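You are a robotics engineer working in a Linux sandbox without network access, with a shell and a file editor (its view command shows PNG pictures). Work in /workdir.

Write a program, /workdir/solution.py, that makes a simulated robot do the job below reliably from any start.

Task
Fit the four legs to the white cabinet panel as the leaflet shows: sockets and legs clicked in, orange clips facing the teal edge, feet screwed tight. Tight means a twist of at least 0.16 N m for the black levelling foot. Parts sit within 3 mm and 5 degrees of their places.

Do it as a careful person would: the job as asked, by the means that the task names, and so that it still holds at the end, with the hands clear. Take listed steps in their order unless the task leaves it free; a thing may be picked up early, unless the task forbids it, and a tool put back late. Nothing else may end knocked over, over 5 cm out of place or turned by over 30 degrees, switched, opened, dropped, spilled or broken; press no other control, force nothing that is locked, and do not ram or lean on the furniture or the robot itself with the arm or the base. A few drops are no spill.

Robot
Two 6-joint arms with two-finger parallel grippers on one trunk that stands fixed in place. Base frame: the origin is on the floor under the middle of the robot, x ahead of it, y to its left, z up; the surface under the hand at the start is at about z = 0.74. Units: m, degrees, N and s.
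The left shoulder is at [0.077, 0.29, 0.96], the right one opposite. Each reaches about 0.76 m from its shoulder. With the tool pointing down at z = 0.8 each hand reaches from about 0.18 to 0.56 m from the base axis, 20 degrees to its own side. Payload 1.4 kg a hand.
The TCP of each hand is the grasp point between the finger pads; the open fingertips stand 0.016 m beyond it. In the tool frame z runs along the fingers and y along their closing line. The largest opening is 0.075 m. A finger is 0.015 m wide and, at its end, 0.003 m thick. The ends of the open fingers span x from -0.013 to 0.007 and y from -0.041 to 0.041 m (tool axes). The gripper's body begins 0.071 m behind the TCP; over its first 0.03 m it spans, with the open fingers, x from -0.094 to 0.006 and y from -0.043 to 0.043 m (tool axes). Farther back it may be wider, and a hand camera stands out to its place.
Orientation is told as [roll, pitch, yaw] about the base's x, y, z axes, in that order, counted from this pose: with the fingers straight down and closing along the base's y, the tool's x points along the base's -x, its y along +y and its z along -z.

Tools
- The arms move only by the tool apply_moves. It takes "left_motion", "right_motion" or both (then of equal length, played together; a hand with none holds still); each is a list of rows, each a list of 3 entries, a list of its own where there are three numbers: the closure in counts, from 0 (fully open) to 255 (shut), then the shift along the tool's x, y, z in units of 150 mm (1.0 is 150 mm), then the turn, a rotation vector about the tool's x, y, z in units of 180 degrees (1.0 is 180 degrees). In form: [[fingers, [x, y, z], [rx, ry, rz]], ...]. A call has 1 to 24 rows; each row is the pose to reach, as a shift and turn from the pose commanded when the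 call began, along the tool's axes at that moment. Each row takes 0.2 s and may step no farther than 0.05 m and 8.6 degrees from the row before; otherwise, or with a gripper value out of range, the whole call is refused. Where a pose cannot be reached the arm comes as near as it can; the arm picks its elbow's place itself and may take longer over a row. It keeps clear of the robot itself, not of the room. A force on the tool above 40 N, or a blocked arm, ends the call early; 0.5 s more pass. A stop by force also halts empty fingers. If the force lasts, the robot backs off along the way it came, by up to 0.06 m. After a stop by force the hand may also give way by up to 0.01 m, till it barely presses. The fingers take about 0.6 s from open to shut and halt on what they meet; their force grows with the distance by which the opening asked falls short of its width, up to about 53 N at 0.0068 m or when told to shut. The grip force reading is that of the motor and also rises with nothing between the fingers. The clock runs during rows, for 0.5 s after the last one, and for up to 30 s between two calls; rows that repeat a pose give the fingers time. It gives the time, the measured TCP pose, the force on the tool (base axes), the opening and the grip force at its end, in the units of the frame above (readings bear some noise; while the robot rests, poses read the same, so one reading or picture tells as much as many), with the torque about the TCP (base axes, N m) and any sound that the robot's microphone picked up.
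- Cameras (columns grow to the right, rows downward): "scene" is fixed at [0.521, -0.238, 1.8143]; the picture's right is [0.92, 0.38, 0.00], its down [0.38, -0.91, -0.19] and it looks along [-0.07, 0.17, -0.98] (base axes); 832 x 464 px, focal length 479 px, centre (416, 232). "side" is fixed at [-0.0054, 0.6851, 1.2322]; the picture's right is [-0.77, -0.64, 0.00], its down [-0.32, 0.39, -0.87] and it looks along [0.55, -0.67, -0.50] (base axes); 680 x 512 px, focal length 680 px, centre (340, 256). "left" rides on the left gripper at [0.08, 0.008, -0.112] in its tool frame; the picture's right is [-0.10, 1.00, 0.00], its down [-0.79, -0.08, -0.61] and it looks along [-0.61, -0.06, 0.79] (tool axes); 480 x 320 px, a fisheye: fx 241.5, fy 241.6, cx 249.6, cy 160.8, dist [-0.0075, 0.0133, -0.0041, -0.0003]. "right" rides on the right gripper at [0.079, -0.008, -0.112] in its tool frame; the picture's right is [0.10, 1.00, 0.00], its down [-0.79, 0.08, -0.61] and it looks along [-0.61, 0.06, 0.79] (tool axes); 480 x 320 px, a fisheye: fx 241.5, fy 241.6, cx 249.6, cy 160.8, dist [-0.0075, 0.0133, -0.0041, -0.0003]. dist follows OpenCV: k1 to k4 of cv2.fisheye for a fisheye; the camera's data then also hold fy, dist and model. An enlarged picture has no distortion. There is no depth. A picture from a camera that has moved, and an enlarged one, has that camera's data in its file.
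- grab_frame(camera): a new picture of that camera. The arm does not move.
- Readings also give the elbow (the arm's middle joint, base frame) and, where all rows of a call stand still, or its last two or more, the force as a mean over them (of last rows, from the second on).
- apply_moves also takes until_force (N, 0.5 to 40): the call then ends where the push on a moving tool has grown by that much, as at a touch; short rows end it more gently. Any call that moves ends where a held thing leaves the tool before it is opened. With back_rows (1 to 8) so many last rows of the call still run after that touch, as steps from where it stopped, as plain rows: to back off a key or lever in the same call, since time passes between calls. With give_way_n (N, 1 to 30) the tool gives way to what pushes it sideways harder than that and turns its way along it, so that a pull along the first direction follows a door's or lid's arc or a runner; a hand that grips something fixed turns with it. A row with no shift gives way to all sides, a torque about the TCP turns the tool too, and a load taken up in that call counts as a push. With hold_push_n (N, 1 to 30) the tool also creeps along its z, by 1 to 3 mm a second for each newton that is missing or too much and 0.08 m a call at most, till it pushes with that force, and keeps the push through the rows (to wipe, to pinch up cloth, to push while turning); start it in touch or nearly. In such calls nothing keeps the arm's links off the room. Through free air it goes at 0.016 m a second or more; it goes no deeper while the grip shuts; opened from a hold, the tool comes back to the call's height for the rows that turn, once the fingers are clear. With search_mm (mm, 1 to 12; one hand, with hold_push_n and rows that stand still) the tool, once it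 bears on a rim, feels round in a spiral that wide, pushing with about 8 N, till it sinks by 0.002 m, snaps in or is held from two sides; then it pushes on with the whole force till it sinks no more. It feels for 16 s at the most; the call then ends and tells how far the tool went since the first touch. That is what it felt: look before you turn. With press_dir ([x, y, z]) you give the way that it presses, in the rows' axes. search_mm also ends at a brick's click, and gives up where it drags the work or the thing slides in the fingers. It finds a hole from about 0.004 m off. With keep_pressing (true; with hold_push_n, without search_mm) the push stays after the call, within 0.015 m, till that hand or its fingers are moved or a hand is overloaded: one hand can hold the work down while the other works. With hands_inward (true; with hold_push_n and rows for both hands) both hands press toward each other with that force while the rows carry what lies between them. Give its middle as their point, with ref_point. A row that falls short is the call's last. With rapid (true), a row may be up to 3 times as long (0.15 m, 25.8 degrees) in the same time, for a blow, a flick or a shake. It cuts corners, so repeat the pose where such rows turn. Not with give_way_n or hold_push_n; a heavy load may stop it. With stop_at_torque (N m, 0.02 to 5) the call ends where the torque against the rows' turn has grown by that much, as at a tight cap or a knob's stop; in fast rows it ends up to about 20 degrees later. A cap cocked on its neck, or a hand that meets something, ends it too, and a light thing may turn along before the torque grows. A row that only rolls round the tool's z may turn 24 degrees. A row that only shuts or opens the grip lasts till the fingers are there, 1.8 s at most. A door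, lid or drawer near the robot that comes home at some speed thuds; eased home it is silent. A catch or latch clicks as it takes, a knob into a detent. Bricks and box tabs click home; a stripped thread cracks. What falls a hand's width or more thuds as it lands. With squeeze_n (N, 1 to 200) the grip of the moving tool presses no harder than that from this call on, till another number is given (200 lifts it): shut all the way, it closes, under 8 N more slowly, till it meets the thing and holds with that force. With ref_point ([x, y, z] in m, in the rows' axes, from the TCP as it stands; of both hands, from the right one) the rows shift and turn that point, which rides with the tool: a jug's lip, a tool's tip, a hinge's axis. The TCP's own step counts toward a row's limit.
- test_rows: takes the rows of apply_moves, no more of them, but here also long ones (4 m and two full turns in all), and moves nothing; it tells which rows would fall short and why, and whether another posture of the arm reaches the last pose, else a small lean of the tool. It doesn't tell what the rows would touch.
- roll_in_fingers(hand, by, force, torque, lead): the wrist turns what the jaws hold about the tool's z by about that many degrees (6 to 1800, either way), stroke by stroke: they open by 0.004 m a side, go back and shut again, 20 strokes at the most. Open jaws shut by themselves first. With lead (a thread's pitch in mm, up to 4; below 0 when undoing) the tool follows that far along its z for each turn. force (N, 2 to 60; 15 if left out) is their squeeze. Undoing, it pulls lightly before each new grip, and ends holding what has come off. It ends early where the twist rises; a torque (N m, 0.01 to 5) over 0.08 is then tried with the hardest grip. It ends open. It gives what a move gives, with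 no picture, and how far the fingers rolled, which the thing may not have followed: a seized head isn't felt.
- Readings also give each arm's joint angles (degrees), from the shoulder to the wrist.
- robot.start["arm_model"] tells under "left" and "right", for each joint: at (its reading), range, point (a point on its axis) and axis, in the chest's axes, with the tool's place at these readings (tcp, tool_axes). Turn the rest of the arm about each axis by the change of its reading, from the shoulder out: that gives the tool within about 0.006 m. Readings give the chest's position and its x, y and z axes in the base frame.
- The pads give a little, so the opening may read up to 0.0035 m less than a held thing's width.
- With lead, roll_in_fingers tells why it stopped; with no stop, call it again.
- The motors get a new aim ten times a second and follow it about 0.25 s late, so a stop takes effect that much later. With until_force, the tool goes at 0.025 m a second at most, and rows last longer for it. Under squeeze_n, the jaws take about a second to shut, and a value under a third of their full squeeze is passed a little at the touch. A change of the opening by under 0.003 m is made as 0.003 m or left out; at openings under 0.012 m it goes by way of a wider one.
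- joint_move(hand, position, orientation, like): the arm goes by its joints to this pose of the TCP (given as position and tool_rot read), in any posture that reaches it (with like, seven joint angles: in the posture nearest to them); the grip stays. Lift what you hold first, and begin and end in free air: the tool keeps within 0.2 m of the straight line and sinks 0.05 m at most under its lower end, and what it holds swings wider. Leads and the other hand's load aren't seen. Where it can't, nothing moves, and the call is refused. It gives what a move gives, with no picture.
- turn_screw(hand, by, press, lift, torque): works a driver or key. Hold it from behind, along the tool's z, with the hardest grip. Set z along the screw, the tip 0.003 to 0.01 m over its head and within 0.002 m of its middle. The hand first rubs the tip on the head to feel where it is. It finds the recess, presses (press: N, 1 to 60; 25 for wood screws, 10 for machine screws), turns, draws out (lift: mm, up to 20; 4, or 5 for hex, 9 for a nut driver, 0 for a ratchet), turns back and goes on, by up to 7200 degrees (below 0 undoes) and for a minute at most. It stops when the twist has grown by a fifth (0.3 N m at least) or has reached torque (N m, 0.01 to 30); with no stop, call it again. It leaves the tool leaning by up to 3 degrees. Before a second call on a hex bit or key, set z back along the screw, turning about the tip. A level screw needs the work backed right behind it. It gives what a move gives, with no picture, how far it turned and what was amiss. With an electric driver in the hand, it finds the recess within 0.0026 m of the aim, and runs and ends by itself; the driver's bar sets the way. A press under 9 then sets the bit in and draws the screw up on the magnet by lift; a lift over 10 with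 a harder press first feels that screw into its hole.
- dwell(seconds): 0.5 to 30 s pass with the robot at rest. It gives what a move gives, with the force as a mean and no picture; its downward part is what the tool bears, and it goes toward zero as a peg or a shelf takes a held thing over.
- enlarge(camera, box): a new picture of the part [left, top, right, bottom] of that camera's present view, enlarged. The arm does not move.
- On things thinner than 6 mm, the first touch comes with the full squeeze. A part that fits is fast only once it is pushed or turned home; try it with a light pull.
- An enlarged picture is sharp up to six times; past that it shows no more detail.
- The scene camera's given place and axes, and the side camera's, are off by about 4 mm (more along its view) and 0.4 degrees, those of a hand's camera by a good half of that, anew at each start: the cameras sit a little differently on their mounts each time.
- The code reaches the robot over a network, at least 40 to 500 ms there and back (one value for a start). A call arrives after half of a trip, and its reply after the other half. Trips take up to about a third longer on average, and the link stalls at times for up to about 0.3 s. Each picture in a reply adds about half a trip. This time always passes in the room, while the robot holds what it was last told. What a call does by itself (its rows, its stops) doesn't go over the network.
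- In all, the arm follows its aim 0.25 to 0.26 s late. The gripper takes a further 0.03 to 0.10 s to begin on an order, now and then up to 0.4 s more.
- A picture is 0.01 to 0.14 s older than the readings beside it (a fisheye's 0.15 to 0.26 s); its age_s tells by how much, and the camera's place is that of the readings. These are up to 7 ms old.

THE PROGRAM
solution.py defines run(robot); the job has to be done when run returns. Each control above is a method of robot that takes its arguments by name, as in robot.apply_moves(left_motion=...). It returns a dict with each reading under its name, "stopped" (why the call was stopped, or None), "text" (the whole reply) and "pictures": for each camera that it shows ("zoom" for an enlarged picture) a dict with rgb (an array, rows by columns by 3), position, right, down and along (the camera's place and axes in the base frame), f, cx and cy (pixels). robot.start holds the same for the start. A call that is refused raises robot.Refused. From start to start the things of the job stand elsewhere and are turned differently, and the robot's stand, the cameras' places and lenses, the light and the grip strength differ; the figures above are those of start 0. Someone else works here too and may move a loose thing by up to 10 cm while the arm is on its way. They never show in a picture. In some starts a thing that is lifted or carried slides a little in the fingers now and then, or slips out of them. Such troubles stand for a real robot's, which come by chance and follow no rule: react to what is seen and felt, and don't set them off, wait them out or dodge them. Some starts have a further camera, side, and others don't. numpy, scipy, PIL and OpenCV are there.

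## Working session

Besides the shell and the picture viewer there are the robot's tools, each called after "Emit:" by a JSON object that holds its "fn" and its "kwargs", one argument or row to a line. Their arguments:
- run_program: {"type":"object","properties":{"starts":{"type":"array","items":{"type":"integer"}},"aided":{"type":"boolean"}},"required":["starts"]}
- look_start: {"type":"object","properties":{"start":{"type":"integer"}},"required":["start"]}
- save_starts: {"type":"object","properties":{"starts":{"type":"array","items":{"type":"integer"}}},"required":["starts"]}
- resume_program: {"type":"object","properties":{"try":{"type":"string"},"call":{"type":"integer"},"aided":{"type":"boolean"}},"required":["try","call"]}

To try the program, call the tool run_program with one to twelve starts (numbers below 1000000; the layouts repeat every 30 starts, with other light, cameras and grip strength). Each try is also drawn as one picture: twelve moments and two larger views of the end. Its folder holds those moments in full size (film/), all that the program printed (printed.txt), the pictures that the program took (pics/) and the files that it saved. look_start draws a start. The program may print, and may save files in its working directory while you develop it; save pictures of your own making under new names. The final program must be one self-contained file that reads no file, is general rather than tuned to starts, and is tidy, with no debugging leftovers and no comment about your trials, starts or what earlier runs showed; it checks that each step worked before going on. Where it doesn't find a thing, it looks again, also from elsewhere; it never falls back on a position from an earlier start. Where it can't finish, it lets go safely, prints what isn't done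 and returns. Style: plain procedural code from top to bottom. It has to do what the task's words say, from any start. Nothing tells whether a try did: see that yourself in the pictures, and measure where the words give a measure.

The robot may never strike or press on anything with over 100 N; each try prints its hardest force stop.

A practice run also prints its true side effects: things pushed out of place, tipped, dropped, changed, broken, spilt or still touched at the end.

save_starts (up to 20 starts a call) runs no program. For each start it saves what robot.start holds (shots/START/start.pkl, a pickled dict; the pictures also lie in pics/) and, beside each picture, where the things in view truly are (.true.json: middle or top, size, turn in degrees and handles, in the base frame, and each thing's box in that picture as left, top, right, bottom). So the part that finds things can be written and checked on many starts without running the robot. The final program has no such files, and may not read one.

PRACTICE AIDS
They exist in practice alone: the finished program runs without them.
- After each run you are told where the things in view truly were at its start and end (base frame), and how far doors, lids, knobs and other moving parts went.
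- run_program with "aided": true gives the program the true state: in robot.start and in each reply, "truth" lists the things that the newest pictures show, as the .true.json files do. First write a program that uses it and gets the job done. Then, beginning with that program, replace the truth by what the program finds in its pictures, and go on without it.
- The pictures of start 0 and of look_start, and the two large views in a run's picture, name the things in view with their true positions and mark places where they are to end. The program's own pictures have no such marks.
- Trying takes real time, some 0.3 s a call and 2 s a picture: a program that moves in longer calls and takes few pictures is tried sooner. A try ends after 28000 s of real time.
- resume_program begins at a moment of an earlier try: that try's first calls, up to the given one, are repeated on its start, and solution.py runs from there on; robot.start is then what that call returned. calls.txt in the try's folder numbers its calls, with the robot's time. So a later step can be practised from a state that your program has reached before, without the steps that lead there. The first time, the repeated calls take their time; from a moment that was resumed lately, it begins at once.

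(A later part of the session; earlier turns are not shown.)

```bash
cd /workdir && cat src/a_core.py
```

```text
"""Fit four legs to the cabinet panel: sockets, legs, clips, feet.

Poses are 4 x 4 matrices in the base frame; lengths are in m and angles in rad.
"""
import cv2
import numpy as np
from scipy.optimize import least_squares
from scipy.spatial.transform import Rotation

DEG = np.pi / 180
TABLE, TABLE_WIDTH = 0.74, 0.794
UP = np.array([0.0, 0.0, 1.0])
HANDS = ("left", "right")

# What the program knows at present; run() fills these in.
JOB = {}
ARM = {}


class Setback(Exception):
    """A step did not work out and has to be tried anew."""


# ---------------------------------------------------------------- poses

def shift(x=0.0, y=0.0, z=0.0):
    steps = np.stack(np.broadcast_arrays(x, y, z), -1)
    pose = np.tile(np.eye(4), steps.shape[:-1] + (1, 1))
    pose[..., :3, 3] = steps
    return pose


def spin(axis, angle):
    i, j = {"x": (1, 2), "y": (2, 0), "z": (0, 1)}[axis]
    pose = np.tile(np.eye(4), np.shape(angle) + (1, 1))
    pose[..., i, i] = pose[..., j, j] = np.cos(angle)
    pose[..., j, i] = np.sin(angle)
    pose[..., i, j] = -np.sin(angle)
    return pose


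def pose_of(vector):
    """The pose for a shift and a rotation vector."""
    pose = shift(*vector[:3])
    pose[:3, :3] = Rotation.from_rotvec(vector[3:]).as_matrix()
    return pose


def vector_of(pose):
    return np.concatenate([pose[..., :3, 3], Rotation.from_matrix(pose[..., :3, :3]).as_rotvec()], -1)


def inverse(pose):
    return np.linalg.inv(pose)


def carry(pose, points):
    """Points given in a frame, seen from outside it."""
    return np.asarray(points) @ np.swapaxes(pose[..., :3, :3], -1, -2) + (
        pose[..., None, :3, 3] if np.ndim(points) > 1 else pose[..., :3, 3])


def length(vectors):
    return np.linalg.norm(vectors, axis=-1)


def unit(vectors):
    return vectors / np.maximum(length(vectors), 1e-12)[..., None]


def wrap(angle):
    return (angle + np.pi) % (2 * np.pi) - np.pi


def heading(pose):
    return np.arctan2(pose[1, 0], pose[0, 0])


def tilt_of(pose):
    """In degrees."""
    return np.arccos(np.clip(pose[2, 2], -1, 1)) / DEG


def pointing(azimuth, tilt):
    """Fingers down, then swung toward the azimuth by tilt, which lowers the hand's camera."""
    return spin("z", azimuth) @ spin("y", np.pi - tilt)


# ---------------------------------------------------------------- the arms

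SHOULDER = {"left": np.array([0.06, 0.3, 0.96]), "right": np.array([0.06, -0.3, 0.96])}
SHOULDER_LINK, UPPER_ARM, FOREARM, WRIST_LINK, ELBOW_BEND = 0.02, 0.264, 0.2523, 0.074, 13.76 * DEG
TOOL = shift(0.044, 0, 0.1663)
JOINT_AXES = (2, 1, 1, 1, 0, 2)
JOINT_LOW = np.array([-140, -84, 24, -85, -85, -115]) * DEG
JOINT_HIGH = np.array([140, 114, 171, 85, 85, 115]) * DEG
LINK_MASS = np.array([1.47, 0.98, 0.47, 0.4, 0.7])
STIFFNESS = np.array([80.0, 80.0, 80.0, 10.0, 10.0, 10.0])
SAG = np.array([0.03, 0.03, 0.1, 0.28, 0.25, 0.2]) * DEG
FRICTION = np.array([0.12, 0.38, 0.3, 0.28, 0.2, 0.17]) * DEG
# Spread of an arm's errors: joint zeros, sag, place of the shoulder, place of the camera.
ERROR_SPREAD = np.concatenate([
    np.array([1, 1, 1, 4, 2, 4]) * DEG, np.array([0.001, 0.02, 0.04, 0.08, 0.08, 0.001]) * DEG,
    [0.015, 0.01, 0.01, 0.5 * DEG, DEG, 0.01 * DEG], [0.002, 0.002, 0.004], [0.25 * DEG] * 3])
FULL_GAP = 0.075


def links(hand, q):
    """The frames of the six joints and of the tool."""
    q = np.moveaxis(q, -1, 0)
    steps = [shift(*SHOULDER[hand]) @ spin("z", q[0]), shift(SHOULDER_LINK) @ spin("y", q[1]),
             shift(z=UPPER_ARM) @ spin("y", q[2] - ELBOW_BEND), shift(z=FOREARM) @ spin("y", q[3] + ELBOW_BEND),
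             shift(z=WRIST_LINK) @ spin("x", q[4]), spin("z", q[5]), TOOL]
    frames = [steps[0]]
    for step in steps[1:]:
        frames.append(frames[-1] @ step)
    return np.stack(frames, -3)


def joints(hand, tool):
    """Joint angles for tool poses; out of reach, the elbow comes out straight and so beyond its range."""
    x, y, z = np.moveaxis((tool @ inverse(TOOL))[..., :3, 3] - SHOULDER[hand], -1, 0)
    pan = np.arctan2(y, x)
    turned = spin("z", -pan) @ tool
    pitch = np.arctan2(turned[..., 0, 2], turned[..., 2, 2]) % (2 * np.pi)
    wrist = spin("y", -pitch) @ turned
    out, up = np.hypot(x, y) - SHOULDER_LINK - WRIST_LINK * np.sin(pitch), z - WRIST_LINK * np.cos(pitch)
    elbow = np.arccos(np.clip((out**2 + up**2 - UPPER_ARM**2 - FOREARM**2) / (2 * UPPER_ARM * FOREARM), -1, 1))
    lift = np.arctan2(out, up) - np.arctan2(FOREARM * np.sin(elbow), UPPER_ARM + FOREARM * np.cos(elbow))
    return np.stack([pan, lift, elbow + ELBOW_BEND, pitch - lift - elbow - ELBOW_BEND,
                     np.arctan2(-wrist[..., 1, 2], wrist[..., 2, 2]),
                     np.arctan2(-wrist[..., 0, 1], wrist[..., 0, 0])], -1)


def slack(q):
    """How far the joints are from the ends of their ranges."""
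    return np.minimum(q - JOINT_LOW, JOINT_HIGH - q).min(-1)


def torques(frames, point, force):
    """Joint torques from a force at a point."""
    axes = np.stack([frames[..., j, :3, axis] for j, axis in enumerate(JOINT_AXES)], -2)
    return (axes * np.cross(point[..., None, :] - frames[..., :6, :3, 3], force)).sum(-1)


def sag(hand, q, errors):
    frames = links(hand, q)
    at, tool = frames[..., :3, 3], frames[..., 5, :, :]
    middles = [(at[..., k, :] + at[..., k + 1, :]) / 2 for k in (1, 2, 3)]
    middles += [carry(tool, (0, 0, 0.02)), carry(tool, (0.012, 0, 0.08))]
    load = sum(torques(frames, middle, -9.81 * mass * UP) * (np.arange(6) <= k + 1)
               for k, (middle, mass) in enumerate(zip(middles, LINK_MASS)))
    return load * (SAG + errors[6:12])


def mount(hand, errors):
    return shift(*SHOULDER[hand]) @ pose_of(errors[12:18]) @ shift(*-SHOULDER[hand])


def true_links(hand, q, errors=None):
    """Where the arm truly is when its motors read q."""
    errors = ARM[hand]["errors"] if errors is None else errors
    return mount(hand, errors) @ links(hand, q + errors[:6] + sag(hand, q, errors))


def motor_angles(hand, tool, force=None, point=(0, 0, 0)):
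    """What to tell the motors so that the tool truly gets there and presses with that force at that point of it.

    For a pose out of reach, all angles lie far beyond their ranges.
    """
    errors = ARM[hand]["errors"]
    q = joints(hand, inverse(mount(hand, errors)) @ tool)
    aim = q - errors[:6] - sag(hand, q, errors)
    if force is not None:
        frames = links(hand, q)
        aim += torques(frames, carry(frames[..., 6, :, :], point), force) * (1 / STIFFNESS + SAG)
    return np.where(q[..., 2:3] > ELBOW_BEND + 1e-6, aim, -np.pi)


# ---------------------------------------------------------------- talking to the robot

def ask(control, **arguments):
    """Call the robot and keep its latest readings and what it heard."""
    reply = getattr(JOB["robot"], control)(**arguments)
    if "left_position" in reply:
        JOB["readings"] = reply
    JOB["snaps"] += "snap" in str(reply.get("heard", ""))
    return reply


def reading(hand, name):
    return np.array(JOB["readings"][f"{hand}_{name}"])


def read_pose(hand):
    pose = shift(*reading(hand, "position"))
    pose[:3, :3] = Rotation.from_euler("xyz", reading(hand, "tool_rot"), degrees=True).as_matrix()
    return pose @ pointing(0, 0)


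def read_angles(hand):
    return joints(hand, read_pose(hand))


def tool_pose(hand):
    return true_links(hand, read_angles(hand))[6]


def small_steps(hand, waypoints, pace):
    """Joint angles, one set a row, along straight lines in joint space through the waypoints."""
    rows, last = [], ARM[hand]["aim"]
    for q in waypoints:
        poses = links(hand, np.linspace(last, q, 13))[:, 6]
        moves = vector_of(inverse(poses[:-1]) @ poses[1:])
        count = max(12 * length(moves[:, :3]).max() / 0.047, 12 * length(moves[:, 3:]).max() / (8.2 * DEG),
                    np.abs(q - last)[:3].max() / (6.5 * DEG))
        rows += list(np.linspace(last, q, max(int(np.ceil(count / pace)), 1) + 1)[1:])
        last = q
    return rows


def drive(hand, waypoints, pace=1.0, rest=0, **options):
    """Move through the waypoints (motor angles). Returns why the arm stopped early, or None."""
    arm = ARM[hand]
    if slack(np.array(waypoints)).min() < -30 * DEG:
        raise Setback(f"the {hand} arm does not reach there")
    todo = small_steps(hand, np.clip(waypoints, JOINT_LOW, JOINT_HIGH), pace)
    todo += todo[-1:] * rest
    while todo:
        moves = vector_of(inverse(links(hand, arm["aim"])[6]) @ links(hand, np.array(todo[:24]))[:, 6])
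        count = int(np.argmax(np.append(length(moves[:, 3:]) > 170 * DEG, True)))
        rows = [[arm["fingers"], (move[:3] / 0.15).tolist(), (move[3:] / np.pi).tolist()] for move in moves[:count]]
        reply = ask("apply_moves", **{hand + "_motion": rows}, **options)
        trouble = reply["stopped"] or next((key for key in reply if "out of reach" in key), None)
        if trouble:
            # The aim that rows count from is now unknown, so set it anew.
            joint_move(hand, np.clip(read_angles(hand), JOINT_LOW + DEG / 4, JOINT_HIGH - DEG / 4))
            return trouble
        arm["aim"], todo = todo[count - 1], todo[count:]
    return None


def move(hand, waypoints, pace=1.0, rest=0):
    trouble = drive(hand, waypoints, pace, rest)
    if trouble:
        raise Setback(f"the {hand} arm stopped: {trouble}")


def set_fingers(hand, gap):
    """Open to that gap, or with 0 shut with the full force."""
    counts = int(round(255 * (1 - gap / FULL_GAP)))
    if counts != ARM[hand]["fingers"]:
        ARM[hand]["fingers"] = counts
        drive(hand, [ARM[hand]["aim"]], rest=3)


def gap_of(hand):
    return float(reading(hand, "finger_gap"))


def joint_move(hand, q):
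    pose = links(hand, q)[6]
    angles = Rotation.from_matrix((pose @ pointing(0, 0))[:3, :3]).as_euler("xyz", degrees=True)
    reply = ask("joint_move", hand=hand, position=pose[:3, 3].tolist(), orientation=angles.tolist())
    ARM[hand]["aim"] = read_angles(hand) if reply["stopped"] else q


# ---------------------------------------------------------------- pictures

def camera_pose(picture):
    pose = shift(*picture["position"])
    pose[:3, :3] = np.array([picture["right"], picture["down"], picture["along"]]).T
    return pose


def view_of(picture, pose):
    return {"rgb": np.asarray(picture["rgb"], np.float32), "pose": pose, "f": picture["f"],
            "centre": np.array([picture["cx"], picture["cy"]]), "hidden": []}


def project(view, points):
    seen = carry(inverse(view["pose"]), points)
    return seen[..., :2] / np.maximum(seen[..., 2:], 1e-3) * view["f"] + view["centre"]


def sample(image, pixels):
    """Image values at pixel positions of shape (rows, columns, 2)."""
    pixels = (pixels - 0.5).astype(np.float32)
    return cv2.remap(image, pixels[..., 0], pixels[..., 1], cv2.INTER_LINEAR, borderMode=cv2.BORDER_REPLICATE)


def within(view, pixels, margin=2):
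    return ((pixels > margin) & (pixels < np.array(view["rgb"].shape[1::-1]) - margin)).all(-1)


def scene_view(box=None):
    if box is None:
        picture = ask("grab_frame", camera="scene")["pictures"]["scene"]
    else:
        picture = ask("enlarge", camera="scene", box=[int(round(edge)) for edge in box])["pictures"]["zoom"]
    return view_of(picture, shift(z=JOB["scene_lift"]) @ camera_pose(picture))


def fisheye_pixels(hand, tool, points):
    lens = ARM[hand]["lens"]
    seen = carry(inverse(tool @ ARM[hand]["camera"]), points)
    return unit(seen[..., :2]) * np.arctan2(length(seen[..., :2]), seen[..., 2])[..., None] * lens[0] + lens[1:]


def hand_view(hand, points, margin=8):
    """An enlarged picture from the hand's camera that takes in these points."""
    arm = ARM[hand]
    pixels = fisheye_pixels(hand, tool_pose(hand), points)
    low = np.clip(pixels.min(0) - margin, (70, 0), (350, 240))
    high = np.clip(pixels.max(0) + margin, low + 80, (430, 320))
    picture = ask("enlarge", camera=hand, box=[int(edge) for edge in (*low, *high)])["pictures"]["zoom"]
    tool, on_camera = tool_pose(hand), inverse(read_pose(hand) @ arm["camera"]) @ camera_pose(picture)
    on_camera[:3, 3] = 0
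    view = view_of(picture, tool @ arm["camera"] @ pose_of(arm["errors"][18:]) @ on_camera)
    view["on_camera"] = on_camera
    for side in (-1, 1):
        finger = [(x, side * (gap_of(hand) / 2 + y), z) for x, z, thick in FINGER for y in (-0.002, thick + 0.002)]
        view["hidden"].append(project(view, carry(tool, finger)))
    view["hidden"] += [project(view, carry(tool, box_corners(box))) for box in GRIPPER_BOXES]
    return view
```

```bash
cd /workdir && sed -n 1,420p src/e_job.py
```

```text
# ---------------------------------------------------------------- moving about

PARK = {"left": np.array([80, -10, 105, 80, 0, 0]) * DEG, "right": np.array([-80, -10, 105, 80, 0, 0]) * DEG}


def apart(first, second):
    """The distance and the angle between two poses."""
    change = vector_of((inverse(first) @ second).reshape(-1, 4, 4)).reshape(np.shape(second)[:-2] + (6,))
    return length(change[..., :3]), length(change[..., 3:])


def follow_route(hand, goal, gap, margin):
    arm = ARM[hand]
    arm["haven"] = None
    if not arm["held"] and gap < gap_of(hand):
        set_fingers(hand, gap)
    for share in (1, 0.6, 0.3):
        way = route(hand, read_angles(hand), goal, gap_of(hand), arm["held"], margin * share)
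        if way:
            move(hand, way, share * (0.7 if arm["held"] else 1), rest=2)
            return
    raise Setback(f"no clear way for the {hand} arm")


def park(hand):
    if np.abs(read_angles(hand) - PARK[hand]).max() > 0.1:
        follow_route(hand, PARK[hand], FULL_GAP, 0.04)
        joint_move(hand, PARK[hand])


def come_to_rest(hand):
    for _ in range(5):
        before = read_pose(hand)
        ask("dwell", seconds=0.5)
        if apart(before, read_pose(hand))[0] < 0.001:
            return


def travel(hand, tool, gap=0.0, margin=0.025):
    """Go round all that is in the way to this pose, with the other arm parked; an empty hand opens to the gap."""
    park(HANDS[hand == "left"])
    follow_route(hand, motor_angles(hand, tool), gap, margin)
    ARM[hand]["haven"] = tool
    come_to_rest(hand)
    if ARM[hand]["held"]:
        check_grip(hand)
    else:
        set_fingers(hand, gap)


def straight(start, goal):
    """Poses along a straight line, without its start."""
    change = vector_of(inverse(start) @ goal)
    count = int(max(length(change[:3]) / 0.012, length(change[3:]) / (4 * DEG))) + 1
    return np.array([start @ pose_of(change * share) for share in np.arange(1, count + 1) / count])


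def eased(start, waypoints):
    """The same way in joint space, in small steps that begin and end gently, so that the soft arm does not swing."""
    points = np.vstack([start, waypoints])
    along = np.append(0, np.cumsum(np.abs(np.diff(points, axis=0)).max(1) + 1e-9))
    count = max(int(along[-1] / (1.8 * DEG)) + 1, len(waypoints), 4)
    stops = along[-1] * (1 - np.cos(np.linspace(0, np.pi, count + 1)[1:])) / 2
    return np.stack([np.interp(stops, along, angles) for angles in points.T], 1)


def nudge(hand, tool):
    """Go straight to a pose near by, aiming past it by the joints' friction. Returns how far off the tool ends."""
    q, wanted = read_angles(hand), motor_angles(hand, straight(tool_pose(hand), tool))
    if slack(wanted).min() < -2 * DEG:
        raise Setback(f"the {hand} arm does not reach there")
    lag = np.clip(ARM[hand]["aim"] - q, -1.2 * DEG, 1.2 * DEG)
    lead = np.clip(lag + 3 * (wanted - q), np.minimum(lag, -FRICTION), np.maximum(lag, FRICTION))
    move(hand, eased(ARM[hand]["aim"], wanted + lead), rest=1)
    return tool_pose(hand)[:3, 3] - tool[:3, 3]


def steer(hand, tool, tolerance=0.01):
    """Go straight to a pose near by, and correct till the tool is that near, or in the end almost."""
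    for allowance in (0, 0, 0, 0.001, 0.002, 0.003, 0.005, 0.006):
        if length(nudge(hand, tool)) < tolerance + allowance:
            return
    raise Setback(f"the {hand} hand is held up")


def pushing(hand, tool, forces, point=(0, 0, 0)):
    """Motor angles that keep the tool in this pose while the downward push of that point runs through these values."""
    steps = np.concatenate([np.linspace(low, high, int(abs(high - low) / 3) + 2)[1:]
                            for low, high in zip(forces, forces[1:])])
    return np.array([motor_angles(hand, tool, -force * UP, point) for force in steps])


def relax(hand):
    """Take the push off the tool where it is."""
    drive(hand, [read_angles(hand)], pace=0.7, rest=1)


def check_grip(hand):
    if gap_of(hand) < 0.01:
        held, ARM[hand]["held"] = ARM[hand]["held"], None
        raise Setback(f"the {held['kind']} is not in the fingers")


def sits_well(hand, like):
    """Whether the fingers are as far apart as on a well gripped part of that kind."""
    return -0.005 < gap_of(hand) - WIDTH[like] < 0.002


def let_go(hand):
    like, ARM[hand]["held"] = ARM[hand]["held"]["like"], None
    set_fingers(hand, min(max(OPENING[like], gap_of(hand) + 0.008), FULL_GAP))


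# ---------------------------------------------------------------- looking

MARKS = np.concatenate([top_corners("panel"), HOLES])


def screens():
    """The things behind which loose parts cannot be made out."""
    return JOB["fitted"] + [thing for thing in JOB["fixtures"] if thing["kind"] in ("leaflet", "beam")]


def survey():
    """Look at the whole table from above, with both arms parked."""
    for hand in HANDS:
        park(hand)
    whole = scene_view()
    find_panel(whole)
    JOB["fixtures"] = find_fixtures(whole)
    view = sharp_scene(whole)
    hide(view, JOB["fitted"])
    panel = fit(view, "panel", JOB["panel"]["pose"], (0.005, 0.005, 0.01, 0.003, 0.003, 0.05),
                (0.003, 0.002, 0.001, 0.001))["pose"]
    if not JOB["scene_lift"]:
        JOB["scene_lift"] = PANEL_TOP - panel[2, 3]
        view["pose"] = shift(z=JOB["scene_lift"]) @ view["pose"]
    move_panel(panel)
    JOB["fixtures"] += find_trunk(view)
    JOB["scene_eye"] = view["pose"][:3, 3]
    hidden = [part for part in JOB["loose"] if part.get("hidden")]
    JOB["loose"] = hidden + parts_in(view, screens() + hidden)


def viewpoints(hand, points, count):
    """Tool poses, as unlike each other as can be, from which the hand's camera takes in these points."""
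    chance, trials = JOB["chance"], 12000
    centre = np.maximum(points.mean(0), (0.27, -1, 0))
    places = centre + chance.uniform((-0.2, -0.35, 0.17), (0.08, 0.35, 0.27), (trials, 3))
    tools = shift(*places.T) @ pointing(chance.uniform(-np.pi, np.pi, trials), chance.uniform(-35, 55, trials) * DEG)
    pixels = fisheye_pixels(hand, tools, points)
    tools = tools[((pixels > (85, 20)) & (pixels < (415, 230))).all((1, 2)) & (places[:, 0] > 0.27)]
    tools = tools[slack(motor_angles(hand, tools)) > 8 * DEG]
    q = motor_angles(hand, tools)
    room = clearances(hand, q, hand_balls(0), obstacles())[0]
    free = clearances(hand, q, hand_balls(0), [])[0]
    roomy = (room >= np.minimum(free, 0.05)).all(1) & (free.min(1) > 0.02)
    tools, q = tools[roomy], q[roomy]
    if not len(q):
        return []
    chosen = [np.argmin(length(q - np.median(q, 0)))]
    while len(chosen) < count:
        chosen.append(np.argmax(length(q[:, None] - q[chosen]).min(1)))
    return tools[chosen]


def solve_errors(hand, sights):
    """Find the arm's errors that best explain how the panel was seen. Returns each sight's miss, in rad."""
    q, on_camera, seen = map(np.array, zip(*sights))

    def misses(shares):
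        errors = shares * ERROR_SPREAD
        cameras = true_links(hand, q, errors)[:, 6] @ ARM[hand]["camera"] @ pose_of(errors[18:]) @ on_camera
        return np.append((unit(carry(inverse(cameras) @ JOB["panel"]["pose"], MARKS)) - seen) / 0.002, shares)

    result = least_squares(misses, ARM[hand]["errors"] / ERROR_SPREAD, loss="soft_l1", f_scale=2)
    ARM[hand]["errors"] = result.x * ERROR_SPREAD
    return 0.002 * np.sqrt((result.fun[:-len(ERROR_SPREAD)].reshape(len(q), -1) ** 2).mean(1))


def calibrate(hand):
    """Look at the panel from many sides, to learn how the arm differs from its readings."""
    sights, misses = [], []
    ARM[hand]["errors"] = np.zeros(len(ERROR_SPREAD))
    corners = carry(JOB["panel"]["pose"], top_corners("panel"))
    for tool in viewpoints(hand, corners, 10):
        travel(hand, tool, margin=0.05)
        view, pose = hand_view(hand, corners, 25), JOB["panel"]["pose"]
        hide(view, [])
        if len(sights) < 3:
            pose = rough_match(view, "panel", pose, 0.07)[0]
        panel = fit(view, "panel", pose, (0.02, 0.02, 0.02, 0.08, 0.08, 0.08),
                    (0.03, 0.03, 0.02, 0.015, 0.01, 0.006, 0.004, 0.002, 0.001, 0.001))
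        if panel["share"] > 0.7:
            rays = unit(carry(inverse(view["pose"]) @ panel["pose"], MARKS))
            sights.append((read_angles(hand), view["on_camera"], rays))
            misses = solve_errors(hand, sights)
    sights = [sight for sight, miss in zip(sights, misses) if miss < 0.004]
    if len(sights) < 8 or solve_errors(hand, sights).max() > 0.004:
        raise Setback(f"the {hand} hand's pictures of the panel do not agree")
    ARM[hand]["known"] = True


def look_at(hand, part):
    """Find a loose part anew with the hand's camera. On the panel, its glossy sides mirror the white and show less."""
    kind, centre = part["kind"], middle(part["kind"], part["pose"])
    view = hand_view(hand, outline(part), 30)
    hide(view, [other for other in JOB["loose"] + JOB["fitted"] if other is not part])
    seen = match(view, kind, centre, 0.014, [part["pose"]])
    faint = support(centre)[1] == "panel" and seen["share"] > 0.4 and seen["outline"] > 100
    if not is_seen(seen) and not faint and (seen["share"] < 0.7 or seen["outline"] < 25):
        JOB["misses"].append(centre)
        part["hidden"] = False
        raise Setback(f"the {kind} is not where it was")
    part["pose"] = seen["pose"]


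def held_part(hand):
    held = ARM[hand]["held"]
    return {"kind": held["kind"], "pose": tool_pose(hand) @ held["grip"]}


def view_in_hand(hand, points):
    view = hand_view(hand, points, 25)
    view["plain"] = False
    hide(view, [])
    return view


def look_in_hand(hand):
    """See how the part sits in the fingers, where it can slide and swing but not move sideways."""
    part, tool = held_part(hand), tool_pose(hand)
    kind, grip = part["kind"], ARM[hand]["held"]["grip"]
    spread = np.array([0.004, 0.001, 0.004, 0.02, 0.04, 0.1 if kind == "clip" else 0.02])
    slides = shift([0, -0.007, 0.007, 0, 0], 0, [0, 0, 0, -0.007, 0.007])[:, None]

    def fits(view, guesses):
        return [fit(view, kind, guess, spread, (0.004, 0.003, 0.002, 0.002, 0.001, 0.001), tool[:3, :3])
                for guess in guesses.reshape(-1, 4, 4)]

    def likelihood(trial):
        slid = length(middle(kind, trial["pose"]) - middle(kind, part["pose"]))
        evidence = trial["merit"] / 40 if kind == "leg" else trial["share"]
        return evidence - apart(part["pose"], trial["pose"])[1] / (60 * DEG) - slid / 0.2

    view = view_in_hand(hand, outline(part))
    seen = max(fits(view, tool @ slides @ spin("y", np.arange(-24, 25, 6) * DEG) @ grip), key=likelihood)
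    if kind == "leg" and seen["share"] < 0.95:
        # A leg that slips swings down and may hang from its very end.
        swings = tool @ slides[:, None] @ spin("y", np.arange(0, 360, 10) * DEG) @ shift(z=[[-0.09], [-0.105]])
        wide = view_in_hand(hand, swings[0, 0, :, :3, 3])
        swung = max(fits(wide, swings), key=lambda trial: trial["merit"])
        if swung["share"] > 0.8 and swung["merit"] > max(seen["merit"], fits(wide, seen["pose"])[0]["merit"]) + 12:
            view, seen = wide, swung
    if seen["share"] > 0.55 and seen["outline"] > 25:
        pose, spread = seen["pose"], spread * (1, 1, 1, 1, 2.5, 1)
        if kind == "foot" and apart(part["pose"], pose)[1] < 7 * DEG:
            # The wide rim hides the rest of a foot, so that a slight swing cannot be told from none.
            pose, spread[3:] = turned_like(kind, pose, part["pose"]), 0.003
        seen = fit(view, kind, pose, spread, (0.002, 0.001, 0.001), tool[:3, :3])
        ARM[hand]["held"]["grip"] = inverse(tool) @ seen["pose"]


def stack_at(hole):
    return [part for part in JOB["fitted"] if part["hole"] == hole]


def look_at_panel(hand, hole):
    """A picture of a hole and what stands in it, and how far the panel is off as this arm sees it from here.

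    Where the hand hides the edges round the hole, a wider picture is taken.
    """
    panel = JOB["panel"]["pose"]
    for radius in (0.09, 0.22):
        marks = np.vstack([circle(radius, 0, 8), 0.13 * UP * bool(stack_at(hole))])
        view = hand_view(hand, carry(panel, HOLES[hole] + marks))
        view["plain"] = False
        if ARM[hand]["held"]:
            view["hidden"].append(project(view, outline(held_part(hand))))
        hide(view, JOB["loose"] + JOB["fitted"])
        seen = fit(view, "panel", panel, (0.005, 0.005, 0.002, 0.015, 0.015, 0.03),
                   (0.01, 0.007, 0.005, 0.003, 0.002, 0.001))
        if seen["outline"] > 20:
            break
    if (1 - seen["share"]) * seen["outline"] > 4 + 0.2 * seen["outline"]:
        raise Setback("the panel is not where it was")
    return view, seen["pose"] @ inverse(panel)


def see_fitted(view, part, poses, spread):
    """The best fit of a fitted part from these guesses. One that is missing before it is fast is struck off."""
    hide(view, [other for other in JOB["loose"] + JOB["fitted"]
                if other.get("hole") != part["hole"] or other["kind"] != part["kind"] and top_of(other) > top_of(part)])
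    seen = max((fit(view, part["kind"], pose, spread, (0.006, 0.004, 0.003, 0.002, 0.001, 0.001)) for pose in poses),
               key=lambda trial: trial["merit"])
    aside = carry(inverse(poses[0]), middle(part["kind"], seen["pose"]))[:2]
    if seen["outline"] > (45 if part["fast"] else 20) and seen["share"] < 0.55 or length(aside) > 0.007:
        part["doubts"] += 1
        if part["doubts"] > 1 and not part["fast"]:
            JOB["fitted"] = [other for other in JOB["fitted"] if other is not part]
        raise Setback(f"the {part['kind']} does not stand in its place")
    return seen


def top_of(part):
    return SEAT[part["kind"]] + HEIGHT[part["kind"]]


def look_at_hole(hand, hole):
    """How far the panel is off as this arm sees it from here, and how far the hole or the top of what stands in it."""
    view, change = look_at_panel(hand, hole)
    point = carry(JOB["panel"]["pose"], HOLES[hole])
    found = carry(change, point)
    if stack_at(hole):
        part = max(stack_at(hole), key=top_of)
        spread = (0.001, 0.001, 0.001, 0.02, 0.02, 0.01) if part["fast"] else (0.002, 0.002, 0.006, 0.05, 0.05, 0.01)
        seen = see_fitted(view, part, [change @ part["pose"]], spread)["pose"]
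        point, found = (carry(pose, HEIGHT[part["kind"]] * UP) for pose in (part["pose"], seen))
    return change, shift(*found) @ spin("z", heading(change)) @ shift(*-point)


def look_at_clip(hand, clip):
    """See which way a fitted clip faces. Returns whether it showed well enough."""
    view, change = look_at_panel(hand, clip["hole"])
    guesses = change @ clip["pose"] @ spin("z", np.arange(0, 360, 12) * DEG)
    seen = see_fitted(view, clip, guesses, (0.001, 0.001, 0.003, 0.02, 0.02, 0.2))
    if seen["outline"] < 60 or seen["share"] < 0.7:
        return False
    clip["pose"] = clip["pose"] @ spin("z", heading(inverse(guesses[0]) @ seen["pose"]))
    return True


def look_over(points, hands=HANDS):
    """Take a hand to where its camera best sees these points. Returns which hand, or None."""
    options = []
    for hand in hands:
        for tool in viewpoints(hand, points, 16):
            eye = carry(tool, ARM[hand]["camera"][:3, 3])
            options.append((in_sight(eye, points).mean() - length(eye - points.mean(0)), hand, tool))
    if not options:
        return None
    _, hand, tool = max(options, key=lambda option: option[0])
    travel(hand, tool, margin=0.04)
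    return hand


def search(kind):
    """Look over the table with the hands' cameras, first where the scene camera is blind, till such a part is found."""
    patch = np.stack(np.meshgrid(*[np.linspace(-0.08, 0.08, 5)] * 2, 0.0), -1).reshape(-1, 3)
    points = np.stack(np.meshgrid(np.arange(0.15, 0.81, 0.02), np.arange(-0.6, 0.6, 0.02), TABLE + 0.02), -1)
    points = points.reshape(-1, 3)[on_table(points.reshape(-1, 3), 0.01)]
    points = points[[not any(covers(thing, point) for thing in obstacles()) for point in points]]
    blind = ~in_sight(JOB["scene_eye"], points - (0.02, 0, 0)) | ~in_sight(JOB["scene_eye"], points + (0.02, 0, 0))
    needs = 1.0 + 5 * blind + JOB["chance"].uniform(0, JOB["setbacks"], len(points))
    near = np.abs(points[:, None] - points).max(-1) < 0.085
    while needs.sum() > 30:
        index = np.argmax(near @ needs)
        needs[near[index]] = 0
        hand = look_over(points[near[index]])
        if hand:
            view = hand_view(hand, points[index] + 1.5 * patch)
            found = [dict(part, hidden=True) for part in parts_in(view, screens() + JOB["loose"])
                     if part["kind"] == kind and part["share"] > 0.78]
            JOB["loose"] += found
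            if found:
                return


# ---------------------------------------------------------------- handling loose parts

def approach(hand, part, tool, gap):
    """Go to this pose near a loose part and find the part anew; if it is hidden from there, look on the way."""
    points = outline(part)
    hidden = in_sight(carry(tool, ARM[hand]["camera"][:3, 3]), points + 0.012 * UP).mean() < 0.6
    if hidden and look_over(points, [hand]):
        look_at(hand, part)
    travel(hand, tool, gap)
    if not hidden:
        look_at(hand, part)


def squared_up(grip):
    """A part's pose in the tool frame once the closing fingers have laid its axis midway between them."""
    x, y, z = grip[:3, 2]
    grip = (spin("x", np.arcsin(y) * np.sign(z)) if abs(z) > 0.7 else spin("z", -np.arcsin(y) * np.sign(x))) @ grip
    return shift(y=-grip[1, 3]) @ grip


def pick(hand, part, tools, costs):
    """Take the part with the best of these grips, as seen from close by. Returns whether one of them fits."""
    kind, like, looked = part["kind"], gripped_as(part["kind"], tools), False
    for _ in range(4):
        turns = apart(tool_pose(hand), part["pose"] @ tools)[1]
        cost, index = best_of(picking_costs(hand, part, tools, costs) + 8 * looked * np.minimum(turns, 0.5))
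        if np.isinf(cost):
            return False
        tool = part["pose"] @ tools[index]
        if looked and turns[index] < 15 * DEG:
            break
        approach(hand, part, tool @ shift(z=-HOVER), OPENING[like])
        looked = True
    else:
        raise Setback(f"the {kind} does not lie still")
    JOB["misses"].append(middle(kind, part["pose"]))
    if apart(tool_pose(hand), tool @ shift(z=-HOVER))[1] > 3 * DEG:
        steer(hand, tool @ shift(z=-HOVER), 0.005)
    if kind == "clip":
        tool = shift(z=-0.002) @ tool
    steer(hand, tool @ shift(z=-0.02), 0.002)
    steer(hand, tool, 0.0015)
    grip = inverse(tool_pose(hand)) @ part["pose"]
    set_fingers(hand, 0)
    if not sits_well(hand, like):
        set_fingers(hand, FULL_GAP if gap_of(hand) > WIDTH[like] else OPENING[like])
        steer(hand, tool @ shift(z=-HOVER), 0.01)
        raise Setback(f"the fingers missed the {kind}")
    JOB["misses"].pop()
    ARM[hand]["held"] = {"kind": kind, "like": like, "grip": squared_up(grip), "from": part["pose"]}
```

```bash
cd /workdir && sed -n 420,850p src/e_job.py
```

```text
    ARM[hand]["held"] = {"kind": kind, "like": like, "grip": squared_up(grip), "from": part["pose"]}
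    JOB["loose"] = [other for other in JOB["loose"] if other is not part]
    for way in way_out(kind):
        steer(hand, raised(tool, *way), 0.008)
    check_grip(hand)
    return True


def put_down(hand, wished=()):
    """Put the held part down as wished, or else where the hand has room, if need be from just above that place."""
    held = ARM[hand]["held"]
    kind = held["kind"]
    spots = [*wished, *(spot["pose"] for spot in free_spots({"kind": kind, "pose": held["from"]}))]
    if not any(covers(thing, held["from"][:3, 3]) for thing in JOB["fitted"]):
        spots.append(held["from"])
    turns = spin("z", np.arange(0, 1 if kind == "clip" else 360, 5) * DEG)
    rounds = [(0, 0.5 + 0.3 * JOB["setbacks"])] * (not wished) + [(above, np.inf) for above in (0, 0.005, 0.012, 0.025)]
    for above, bar, pose in ((above, bar, pose) for above, bar in rounds for pose in spots):
        release = shift(z=above) @ pose
        cost, index = best_of(picking_costs(hand, {"kind": kind, "pose": release}, turns @ inverse(held["grip"])))
        if cost < bar:
            break
    else:
        raise Setback(f"there is no place to put the {kind} down")
    (near, clear), planned = way_out(kind), release @ turns[index] @ inverse(held["grip"])
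    travel(hand, raised(planned, *clear))
    look_in_hand(hand)
    tool = release @ turns[index] @ inverse(held["grip"])
    if apart(planned, tool)[1] > 25 * DEG:
        raise Setback(f"the {kind} has swung round in the fingers")
    steer(hand, raised(tool, *near), 0.003)
    steer(hand, shift(z=-0.002) @ tool, 0.004)
    let_go(hand)
    JOB["loose"].append({"kind": kind, "pose": pose})
    steer(hand, tool @ shift(z=-HOVER), 0.01)


def set_loose(hand):
    """With no better way to be rid of a part, lower it straight down as far as there is room, and let go."""
    drops, things = shift(z=-np.arange(0.005, 0.4, 0.005)), obstacles()
    tools, room = drops @ tool_pose(hand), distance_to(things, carry(drops, outline(held_part(hand)))).min(1)
    count = np.argmax(np.isinf(rate(hand, tools, gap_of(hand), things)) | (room < 0.003))
    if count:
        drive(hand, motor_angles(hand, tools[:count]), rest=2)
    let_go(hand)


def drag(hand, part, tool, stroke, near, fingertip):
    """Draw a part along the table with the shut fingertips; where one is given, that corner bears on its top."""
    before = middle(part["kind"], part["pose"])
    approach(hand, part, raised(tool, 0.02, HOVER), 0)
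    tool = shift(*(middle(part["kind"], part["pose"]) - before)[:2]) @ tool
    steer(hand, raised(tool, *near), 0.002)
    steer(hand, tool, 0.002)
    for step in np.linspace(0, stroke, 5):
        pulled = shift(*step) @ tool
        if fingertip is None:
            steer(hand, shift(*0.2 * step) @ pulled, 0.005)
        else:
            force = 4 * (0.3 * unit(stroke) - UP)
            move(hand, [motor_angles(hand, shift(z=-0.005) @ pulled, force, fingertip)], 0.2, rest=1)
    part.update(pose=shift(*stroke) @ part["pose"], hidden=False)
    relax(hand)
    steer(hand, raised(pulled, *near))


# ---------------------------------------------------------------- fitting

def insert(hand, hole):
    """Put the held part in at this hole, or on what stands there, and let go of it."""
    held, snaps = ARM[hand]["held"], JOB["snaps"]
    kind = held["kind"]
    top = RIM[kind] - SEAT[kind]
    turns = spin("z", np.arange(0, 1 if kind == "clip" else 360, 5) * DEG)
    look_in_hand(hand)
    for attempt in range(3):
        tools = turns @ inverse(held["grip"])
        cost, index = best_of(placing_costs(hand, kind, hole, tools))
        if np.isinf(cost) or not sits_well(hand, kind):
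            break
        travel(hand, shift(z=top + 0.03) @ seat(kind, hole) @ tools[index])
        look_in_hand(hand)
        tool = turns[index] @ inverse(held["grip"])
        swing = apart(tool, tools[index])[1]
        cramped = swing > 2 * DEG and np.isinf(placing_costs(hand, kind, hole, tool[None])[0])
        if swing > 25 * DEG or cramped or not sits_well(hand, kind):
            continue
        tool = look_at_hole(hand, hole)[1] @ seat(kind, hole) @ tool
        for peck in range(5 + 3 * attempt):
            aside = shift(*0.0014 * np.sqrt(peck) * spin("z", 2.4 * peck + attempt)[:3, 0])
            if enters(hand, aside @ shift(z=top) @ tool) and sinks(hand, tool, snaps):
                relax(hand)
                JOB["fitted"].append({"kind": kind, "pose": seat(kind, hole), "hole": hole, "doubts": 0,
                                      "presses": 0, "turned": 0.0, "fast": JOB["snaps"] > snaps})
                let_go(hand)
                steer(hand, shift(z=top + 0.03) @ tool, 0.012)
                return
        steer(hand, shift(z=top + 0.03) @ tool, 0.01)
        check_grip(hand)
    raise Setback(f"the {kind} does not go in")


def lean_on(hand, tool, force):
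    """From about this pose, push down with that force. Returns how far below the pose the tool gets."""
    lag = ARM[hand]["aim"] - motor_angles(hand, tool)
    drive(hand, lag + pushing(hand, tool, (0, force)), 0.6, rest=2)
    return tool[2, 3] - tool_pose(hand)[2, 3]


def enters(hand, tool):
    """Set the held part on the rim, where the tool has this pose, and push lightly. Returns whether it gives way."""
    steer(hand, shift(z=0.005) @ tool, 0.003)
    for _ in range(4):
        miss = nudge(hand, shift(z=-0.001) @ tool)
        if length(miss[:2]) < 0.001 and miss[2] < 0.001 or miss[2] < -0.003:
            break
    if lean_on(hand, tool, 8 if ARM[hand]["held"]["kind"] == "socket" else 5) > 0.0035:
        return True
    relax(hand)
    return False


def sinks(hand, tool, snaps):
    """Bring a part that has entered down toward its seat, where the tool has this pose. Returns whether it goes."""
    kind = ARM[hand]["held"]["kind"]
    if kind == "socket":
        press(hand, tool, snaps)
        return True
    offset = tool_pose(hand)[:3, 3] - tool[:3, 3]
    tool, goal = shift(*offset[:2] / 2) @ tool, 0.003 if kind == "leg" else 0.0
    for level in np.linspace(offset[2], goal, int(max(offset[2], 0) / 0.02) + 2)[1:]:
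        if nudge(hand, shift(z=level) @ tool)[2] > 0.004 and lean_on(hand, shift(z=level) @ tool, 4) < -0.005:
            relax(hand)
            return False
    return True


def press(hand, tool, snaps, fingertip=None):
    """Press down ever harder, easing off each time, till there is one more snap than this.

    A fingertip on a leg is free to drift and tilt the leg, so each push is aimed against that.
    """
    rest, against = 0, np.zeros(2)
    for force in (14, 18, 22, 26, 30, 35):
        if JOB["snaps"] > snaps:
            return
        aim = shift(*against, tool_pose(hand)[2, 3] - tool[2, 3] - 0.002) @ tool
        stopped = drive(hand, pushing(hand, aim, (rest, force, force, force, 6), fingertip or (0, 0, 0)), 0.8)
        rest = 0 if stopped else 6
        if fingertip:
            against = np.clip(against + 0.8 * (tool - tool_pose(hand))[:2, 3], -0.015, 0.015)


def reach_for(part, tools, costs, gap, ways=((0.008, 0), (0.05, 0))):
    """Bring the better hand near a fitted part, for the best of these poses. Returns the hand and that pose."""
    tools = part["pose"] @ tools
    rated = np.array([rate(hand, tools, gap, obstacles(), ways, costs(hand, tools)) for hand in HANDS])
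    cost, (side, *index) = best_of(rated)
    if np.isinf(cost):
        raise Setback(f"the {part['kind']} cannot be reached")
    hand, tool = HANDS[side], tools[tuple(index)]
    travel(hand, raised(tool, *ways[-1]), gap)
    return hand, tool


def click_socket(socket):
    """Take hold of a socket that stands in its hole and press it home."""
    (tools, costs), snaps = grips("socket"), JOB["snaps"]
    hand, tool = reach_for(socket, tools, lambda hand, tools: costs + strain(hand, tools, 26), OPENING["socket"])
    tool = look_at_hole(hand, socket["hole"])[1] @ tool
    steer(hand, shift(z=0.012) @ tool, 0.002)
    nudge(hand, shift(z=-0.002) @ tool)
    set_fingers(hand, 0)
    press(hand, tool, snaps)
    relax(hand)
    socket["fast"] = JOB["snaps"] > snaps
    set_fingers(hand, OPENING["socket"])
    steer(hand, shift(z=0.04) @ tool, 0.01)
    if not socket["fast"]:
        raise Setback("the socket does not click in")


def click_leg(leg):
    """Set a leg upright in its socket and press it home with the shut fingertips."""
    snaps, tilts = JOB["snaps"], np.arange(-35, 76, 5) * DEG
    if leg["presses"] == 3:
        pull_out(leg)
        raise Setback("the leg was taken out again")
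    tools = shift(z=HEIGHT["leg"]) @ pointing(np.arange(0, 360, 10)[:, None] * DEG, tilts)
    tools = tools @ shift(-np.clip(0.05 * tilts, -0.008, 0.007), 0, -0.016)
    hand, tool = reach_for(leg, tools, lambda hand, tools: strain(hand, tools, 26) - tools[..., 2, 2] ** 2, 0)
    fingertip = tuple(carry(inverse(tool) @ leg["pose"], HEIGHT["leg"] * UP))
    upright, leaning = (change @ tool for change in look_at_hole(hand, leg["hole"]))
    steer(hand, shift(z=0.012) @ leaning, 0.002)
    nudge(hand, shift(z=-0.002) @ leaning)
    press(hand, upright, snaps, fingertip)
    relax(hand)
    leg.update(fast=JOB["snaps"] > snaps, presses=leg["presses"] + 1)
    steer(hand, shift(z=0.04) @ upright, 0.01)
    if not leg["fast"]:
        raise Setback("the leg does not click in")


def pull_out(leg):
    """Lift a leg out of its socket."""
    tools, costs = grips("leg")
    hand, tool = reach_for(leg, tools, lambda hand, tools: costs, OPENING["leg"], ((0, 0), (0.03, 0), (0.06, 0)))
    grip = inverse(tool) @ leg["pose"]
    tool = look_at_hole(hand, leg["hole"])[1] @ tool
    steer(hand, shift(z=0.035) @ tool, 0.0015)
    steer(hand, tool, 0.002)
    set_fingers(hand, 0)
    ARM[hand]["held"] = {"kind": "leg", "like": "leg", "grip": grip, "from": leg["pose"]}
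    check_grip(hand)
    JOB["fitted"] = [other for other in JOB["fitted"] if other is not leg]
    steer(hand, shift(z=0.06) @ tool)


def best_strokes(foot):
    """The hand and the run of poses round the foot, clockwise from above, that turn it best."""
    tools, costs = grips("foot", True)
    tools, best = seat("foot", foot["hole"]) @ tools[::-1], (np.inf,)
    for hand in HANDS:
        rated = rate(hand, tools, OPENING["foot"], obstacles(), ((0, 0), (-0.012, 0), (0.035, 0)), costs)
        for count in range(4, 23):
            runs = np.max([np.roll(rated, -step, 0) for step in range(count)], 0) + 40 / (count - 1)
            cost, (first, style) = best_of(runs)
            if cost < best[0]:
                best = cost, hand, np.roll(tools, -first, 0)[:count, style]
    if np.isinf(best[0]):
        raise Setback("the foot cannot be turned")
    return best[1:]


def travel_down(angle):
    """How far a foot goes down its thread, which is three turns long, when it is turned by that much."""
    return PITCH * np.minimum(angle / (2 * np.pi), 3)


def screw_tight(foot):
    """Turn the foot down stroke by stroke, slowly toward the end, till two strokes in turn meet a firm twist."""
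    hand, tools = best_strokes(foot)
    travel(hand, shift(z=0.035) @ tools[0], OPENING["foot"])
    change = look_at_hole(hand, foot["hole"])[1]
    tools, axis, firm = change @ tools, change @ foot["pose"], 0
    first = travel_down(foot["turned"])
    while firm < 2:
        if foot["turned"] > 5 * 360 * DEG:
            raise Setback("the foot does not come tight")
        left = 2.7 * 360 * DEG - foot["turned"]
        step = 7.5 * DEG if left > 30 * DEG and not firm else 2 * DEG
        span = min((len(tools) - 1) * 7.5 * DEG, 22 * step, left if step > 2 * DEG else np.inf)
        angles = np.linspace(0, span, int(np.ceil(span / step - 1e-6)) + 1)
        sinking = shift(z=first - travel_down(foot["turned"] + angles))
        stroke = sinking @ axis @ spin("z", -angles) @ inverse(axis) @ tools[0]
        steer(hand, stroke[0], 0.0015)
        set_fingers(hand, 0)
        if abs(gap_of(hand) - WIDTH["foot"]) > 0.004:
            set_fingers(hand, OPENING["foot"])
            raise Setback("the fingers missed the foot")
        start, aims = tool_pose(hand), motor_angles(hand, stroke, -3 * UP)
        move(hand, aims[:1])
        stopped = drive(hand, aims[1:], rest=1, stop_at_torque=0.22)
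        turned = -vector_of(tool_pose(hand) @ inverse(start))[5]
        foot["turned"] += turned
        firm = firm + 1 if stopped and (not firm or turned < 10 * DEG) else 1 if stopped else 0
        relax(hand)
        set_fingers(hand, OPENING["foot"])
        move(hand, motor_angles(hand, stroke[:int(turned / angles[1]) + 1][::-1][::int(7.5 * DEG / step)]))
    foot.update(fast=True, pose=shift(z=-travel_down(np.inf)) @ foot["pose"])
    steer(hand, shift(z=0.035) @ tools[0], 0.01)


def turn_clip(clip):
    """Push a fitted clip round on its leg toward the teal edge, with the shut fingers on one end of its plate."""
    side = np.sign(askew(clip))
    turn = -side * min(abs(askew(clip)), (35 - 3 * JOB["setbacks"]) * DEG)
    (touches, costs), ways = clip_touches(side), ((0, 0), (0, 0.02), (0, 0.045), (0, 0.07))
    clear, turned = spin("z", side * 13 * DEG), dict(clip, pose=clip["pose"] @ spin("z", turn))

    def turning_costs(hand, _):
        pushing_costs = rate(hand, turned["pose"] @ touches, 0, obstacles(clip), costs=costs)
        return rate(hand, turned["pose"] @ clear @ touches, 0, obstacles(clip) + [turned], ways, pushing_costs)

    hand, tool = reach_for(clip, clear @ touches, turning_costs, 0, ways)
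    touch, change = inverse(clip["pose"] @ clear) @ tool, look_at_panel(hand, clip["hole"])[1]
    steer(hand, change @ tool @ shift(z=-0.02), 0.002)
    steer(hand, change @ tool, 0.0015)
    for angle in np.linspace(0, turn, int(abs(turn) / (12 * DEG)) + 2):
        steer(hand, change @ clip["pose"] @ spin("z", angle + side * DEG) @ touch, 0.0015)
    clip["pose"] = turned["pose"]
    tool = change @ clip["pose"] @ clear @ touch
    steer(hand, tool, 0.003)
    steer(hand, tool @ shift(z=-0.045))


def askew(clip):
    return heading(inverse(JOB["panel"]["pose"]) @ clip["pose"])


def face_edge(clip):
    """See that a fitted clip faces the teal edge, and turn it where it does not."""
    for attempt in range(7):
        hand = look_over(carry(clip["pose"], box_corners(BOXES["clip"][1])))
        if hand and look_at_clip(hand, clip):
            if abs(askew(clip)) < min(2.2 + 0.2 * (attempt + JOB["setbacks"]), 3.8) * DEG:
                clip["fast"] = True
                return
            turn_clip(clip)
    raise Setback("the clip is not seen to face the teal edge")


def fit_part(kind, hole):
    """Get a part of this kind to the hole and make it fast, going on from wherever that stands."""
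    for turn in range(8):
        for part in stack_at(hole):
            if part["kind"] == kind:
                if not part["fast"]:
                    {"socket": click_socket, "leg": click_leg, "clip": face_edge, "foot": screw_tight}[kind](part)
                return
        loose, fitted = count_of(kind, "loose"), count_of(kind, "fitted")
        time_to_look = turn == 0 and JOB["setbacks"] % 3 == (2 if fitted else 0)
        if not loose or time_to_look and loose + fitted < NEEDED[kind]:
            search(kind)
        plan = choose(kind, hole)
        if not plan:
            for part in JOB["loose"]:
                part["hidden"] = part.get("hidden") and part["kind"] != kind
            raise Setback(f"no {kind} can be reached")
        hand = plan["hand"]
        if "stroke" in plan:
            drag(hand, plan["part"], plan["tool"], plan["stroke"], plan["near"], plan["fingertip"])
            survey()
        elif pick(hand, plan["part"], plan["tools"], plan["costs"]):
            if "spot" in plan:
                put_down(hand, [plan["spot"]["pose"]])
            else:
                insert(hand, hole)
    raise Setback(f"no good grip on a {kind} was found")


def withdraw(hand):
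    """Take the hand off whatever it touches, straight back to where it last stood free."""
    arm = ARM[hand]
    haven, arm["haven"] = arm["haven"], None
    if gap_of(hand) < 0.01:
        arm["held"] = None
    if haven is not None and apart(tool_pose(hand), haven)[0] > 0.015:
        relax(hand)
        if arm["fingers"] == 255 and gap_of(hand) > 0.01 and not arm["held"]:
            set_fingers(hand, min(gap_of(hand) + 0.015, FULL_GAP))
        nudge(hand, haven)


def start_afresh():
    """Draw the hands back, put down what they hold and look at the table anew."""
    for hand in HANDS:
        withdraw(hand)
        held = ARM[hand]["held"]
        if held:
            held["tries"] = held.get("tries", 0) + 1
            (put_down if held["tries"] < 4 else set_loose)(hand)
    survey()


def persist(step, *arguments):
    """Try a step till it works, each try from a fresh look at the table. Returns whether it did."""
    for JOB["setbacks"] in range(9):
        try:
            start_afresh()
            step(*arguments)
            return True
        except (Setback, JOB["robot"].Refused) as trouble:
            print(f"Setback: {trouble}.")
    return False


def begin(robot):
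    """Note where the cameras sit on the hands, and park both arms."""
    JOB.update(robot=robot, readings=robot.start, chance=np.random.default_rng(0), snaps=0, scene_lift=0.0,
               panel={"kind": "panel", "pose": np.eye(4)}, fixtures=[], loose=[], fitted=[], misses=[])
    for hand in HANDS:
        picture = robot.start["pictures"][hand]
        ARM[hand] = {"errors": np.zeros(len(ERROR_SPREAD)), "fingers": 0, "held": None, "haven": None, "known": False,
                     "camera": inverse(read_pose(hand)) @ camera_pose(picture),
                     "lens": np.array([picture["f"], picture["cx"], picture["cy"]])}
    for hand in HANDS:
        joint_move(hand, PARK[hand])


def fitting_order():
    """The leaflet's steps, each from the farthest hole to the nearest; holes 2 and 3 lie by the teal edge."""
    places = carry(JOB["panel"]["pose"], HOLES)
    holes = np.argsort(-np.min([length(places - SHOULDER[hand]) for hand in HANDS], 0))
    return [(kind, int(hole)) for kind in NEEDED for hole in holes if kind != "clip" or hole > 1]


def calibrate_arms():
    for hand in HANDS:
        if not ARM[hand]["known"]:
            calibrate(hand)


def check_clips():
    """See that the clips have kept their way while the feet were screwed on."""
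    for part in JOB["fitted"]:
        if part["kind"] == "clip":
            face_edge(part)


def leave():
    """See that the hands have let go of everything."""
    if any(ARM[hand]["held"] for hand in HANDS):
        raise Setback("a hand is not empty")


def run(robot):
    begin(robot)
    if not persist(calibrate_arms):
        print("Nothing is done: the work could not be seen well enough.")
        return
    todo = fitting_order()
    while todo and persist(fit_part, *todo[0]):
        todo.pop(0)
    undone = [f"the {kind} at hole {hole}" for kind, hole in todo]
    if not todo and not persist(check_clips):
        undone.append("the way that the clips face")
    persist(leave)
    print("Not done: " + ", ".join(undone) if undone else "All done.")
```

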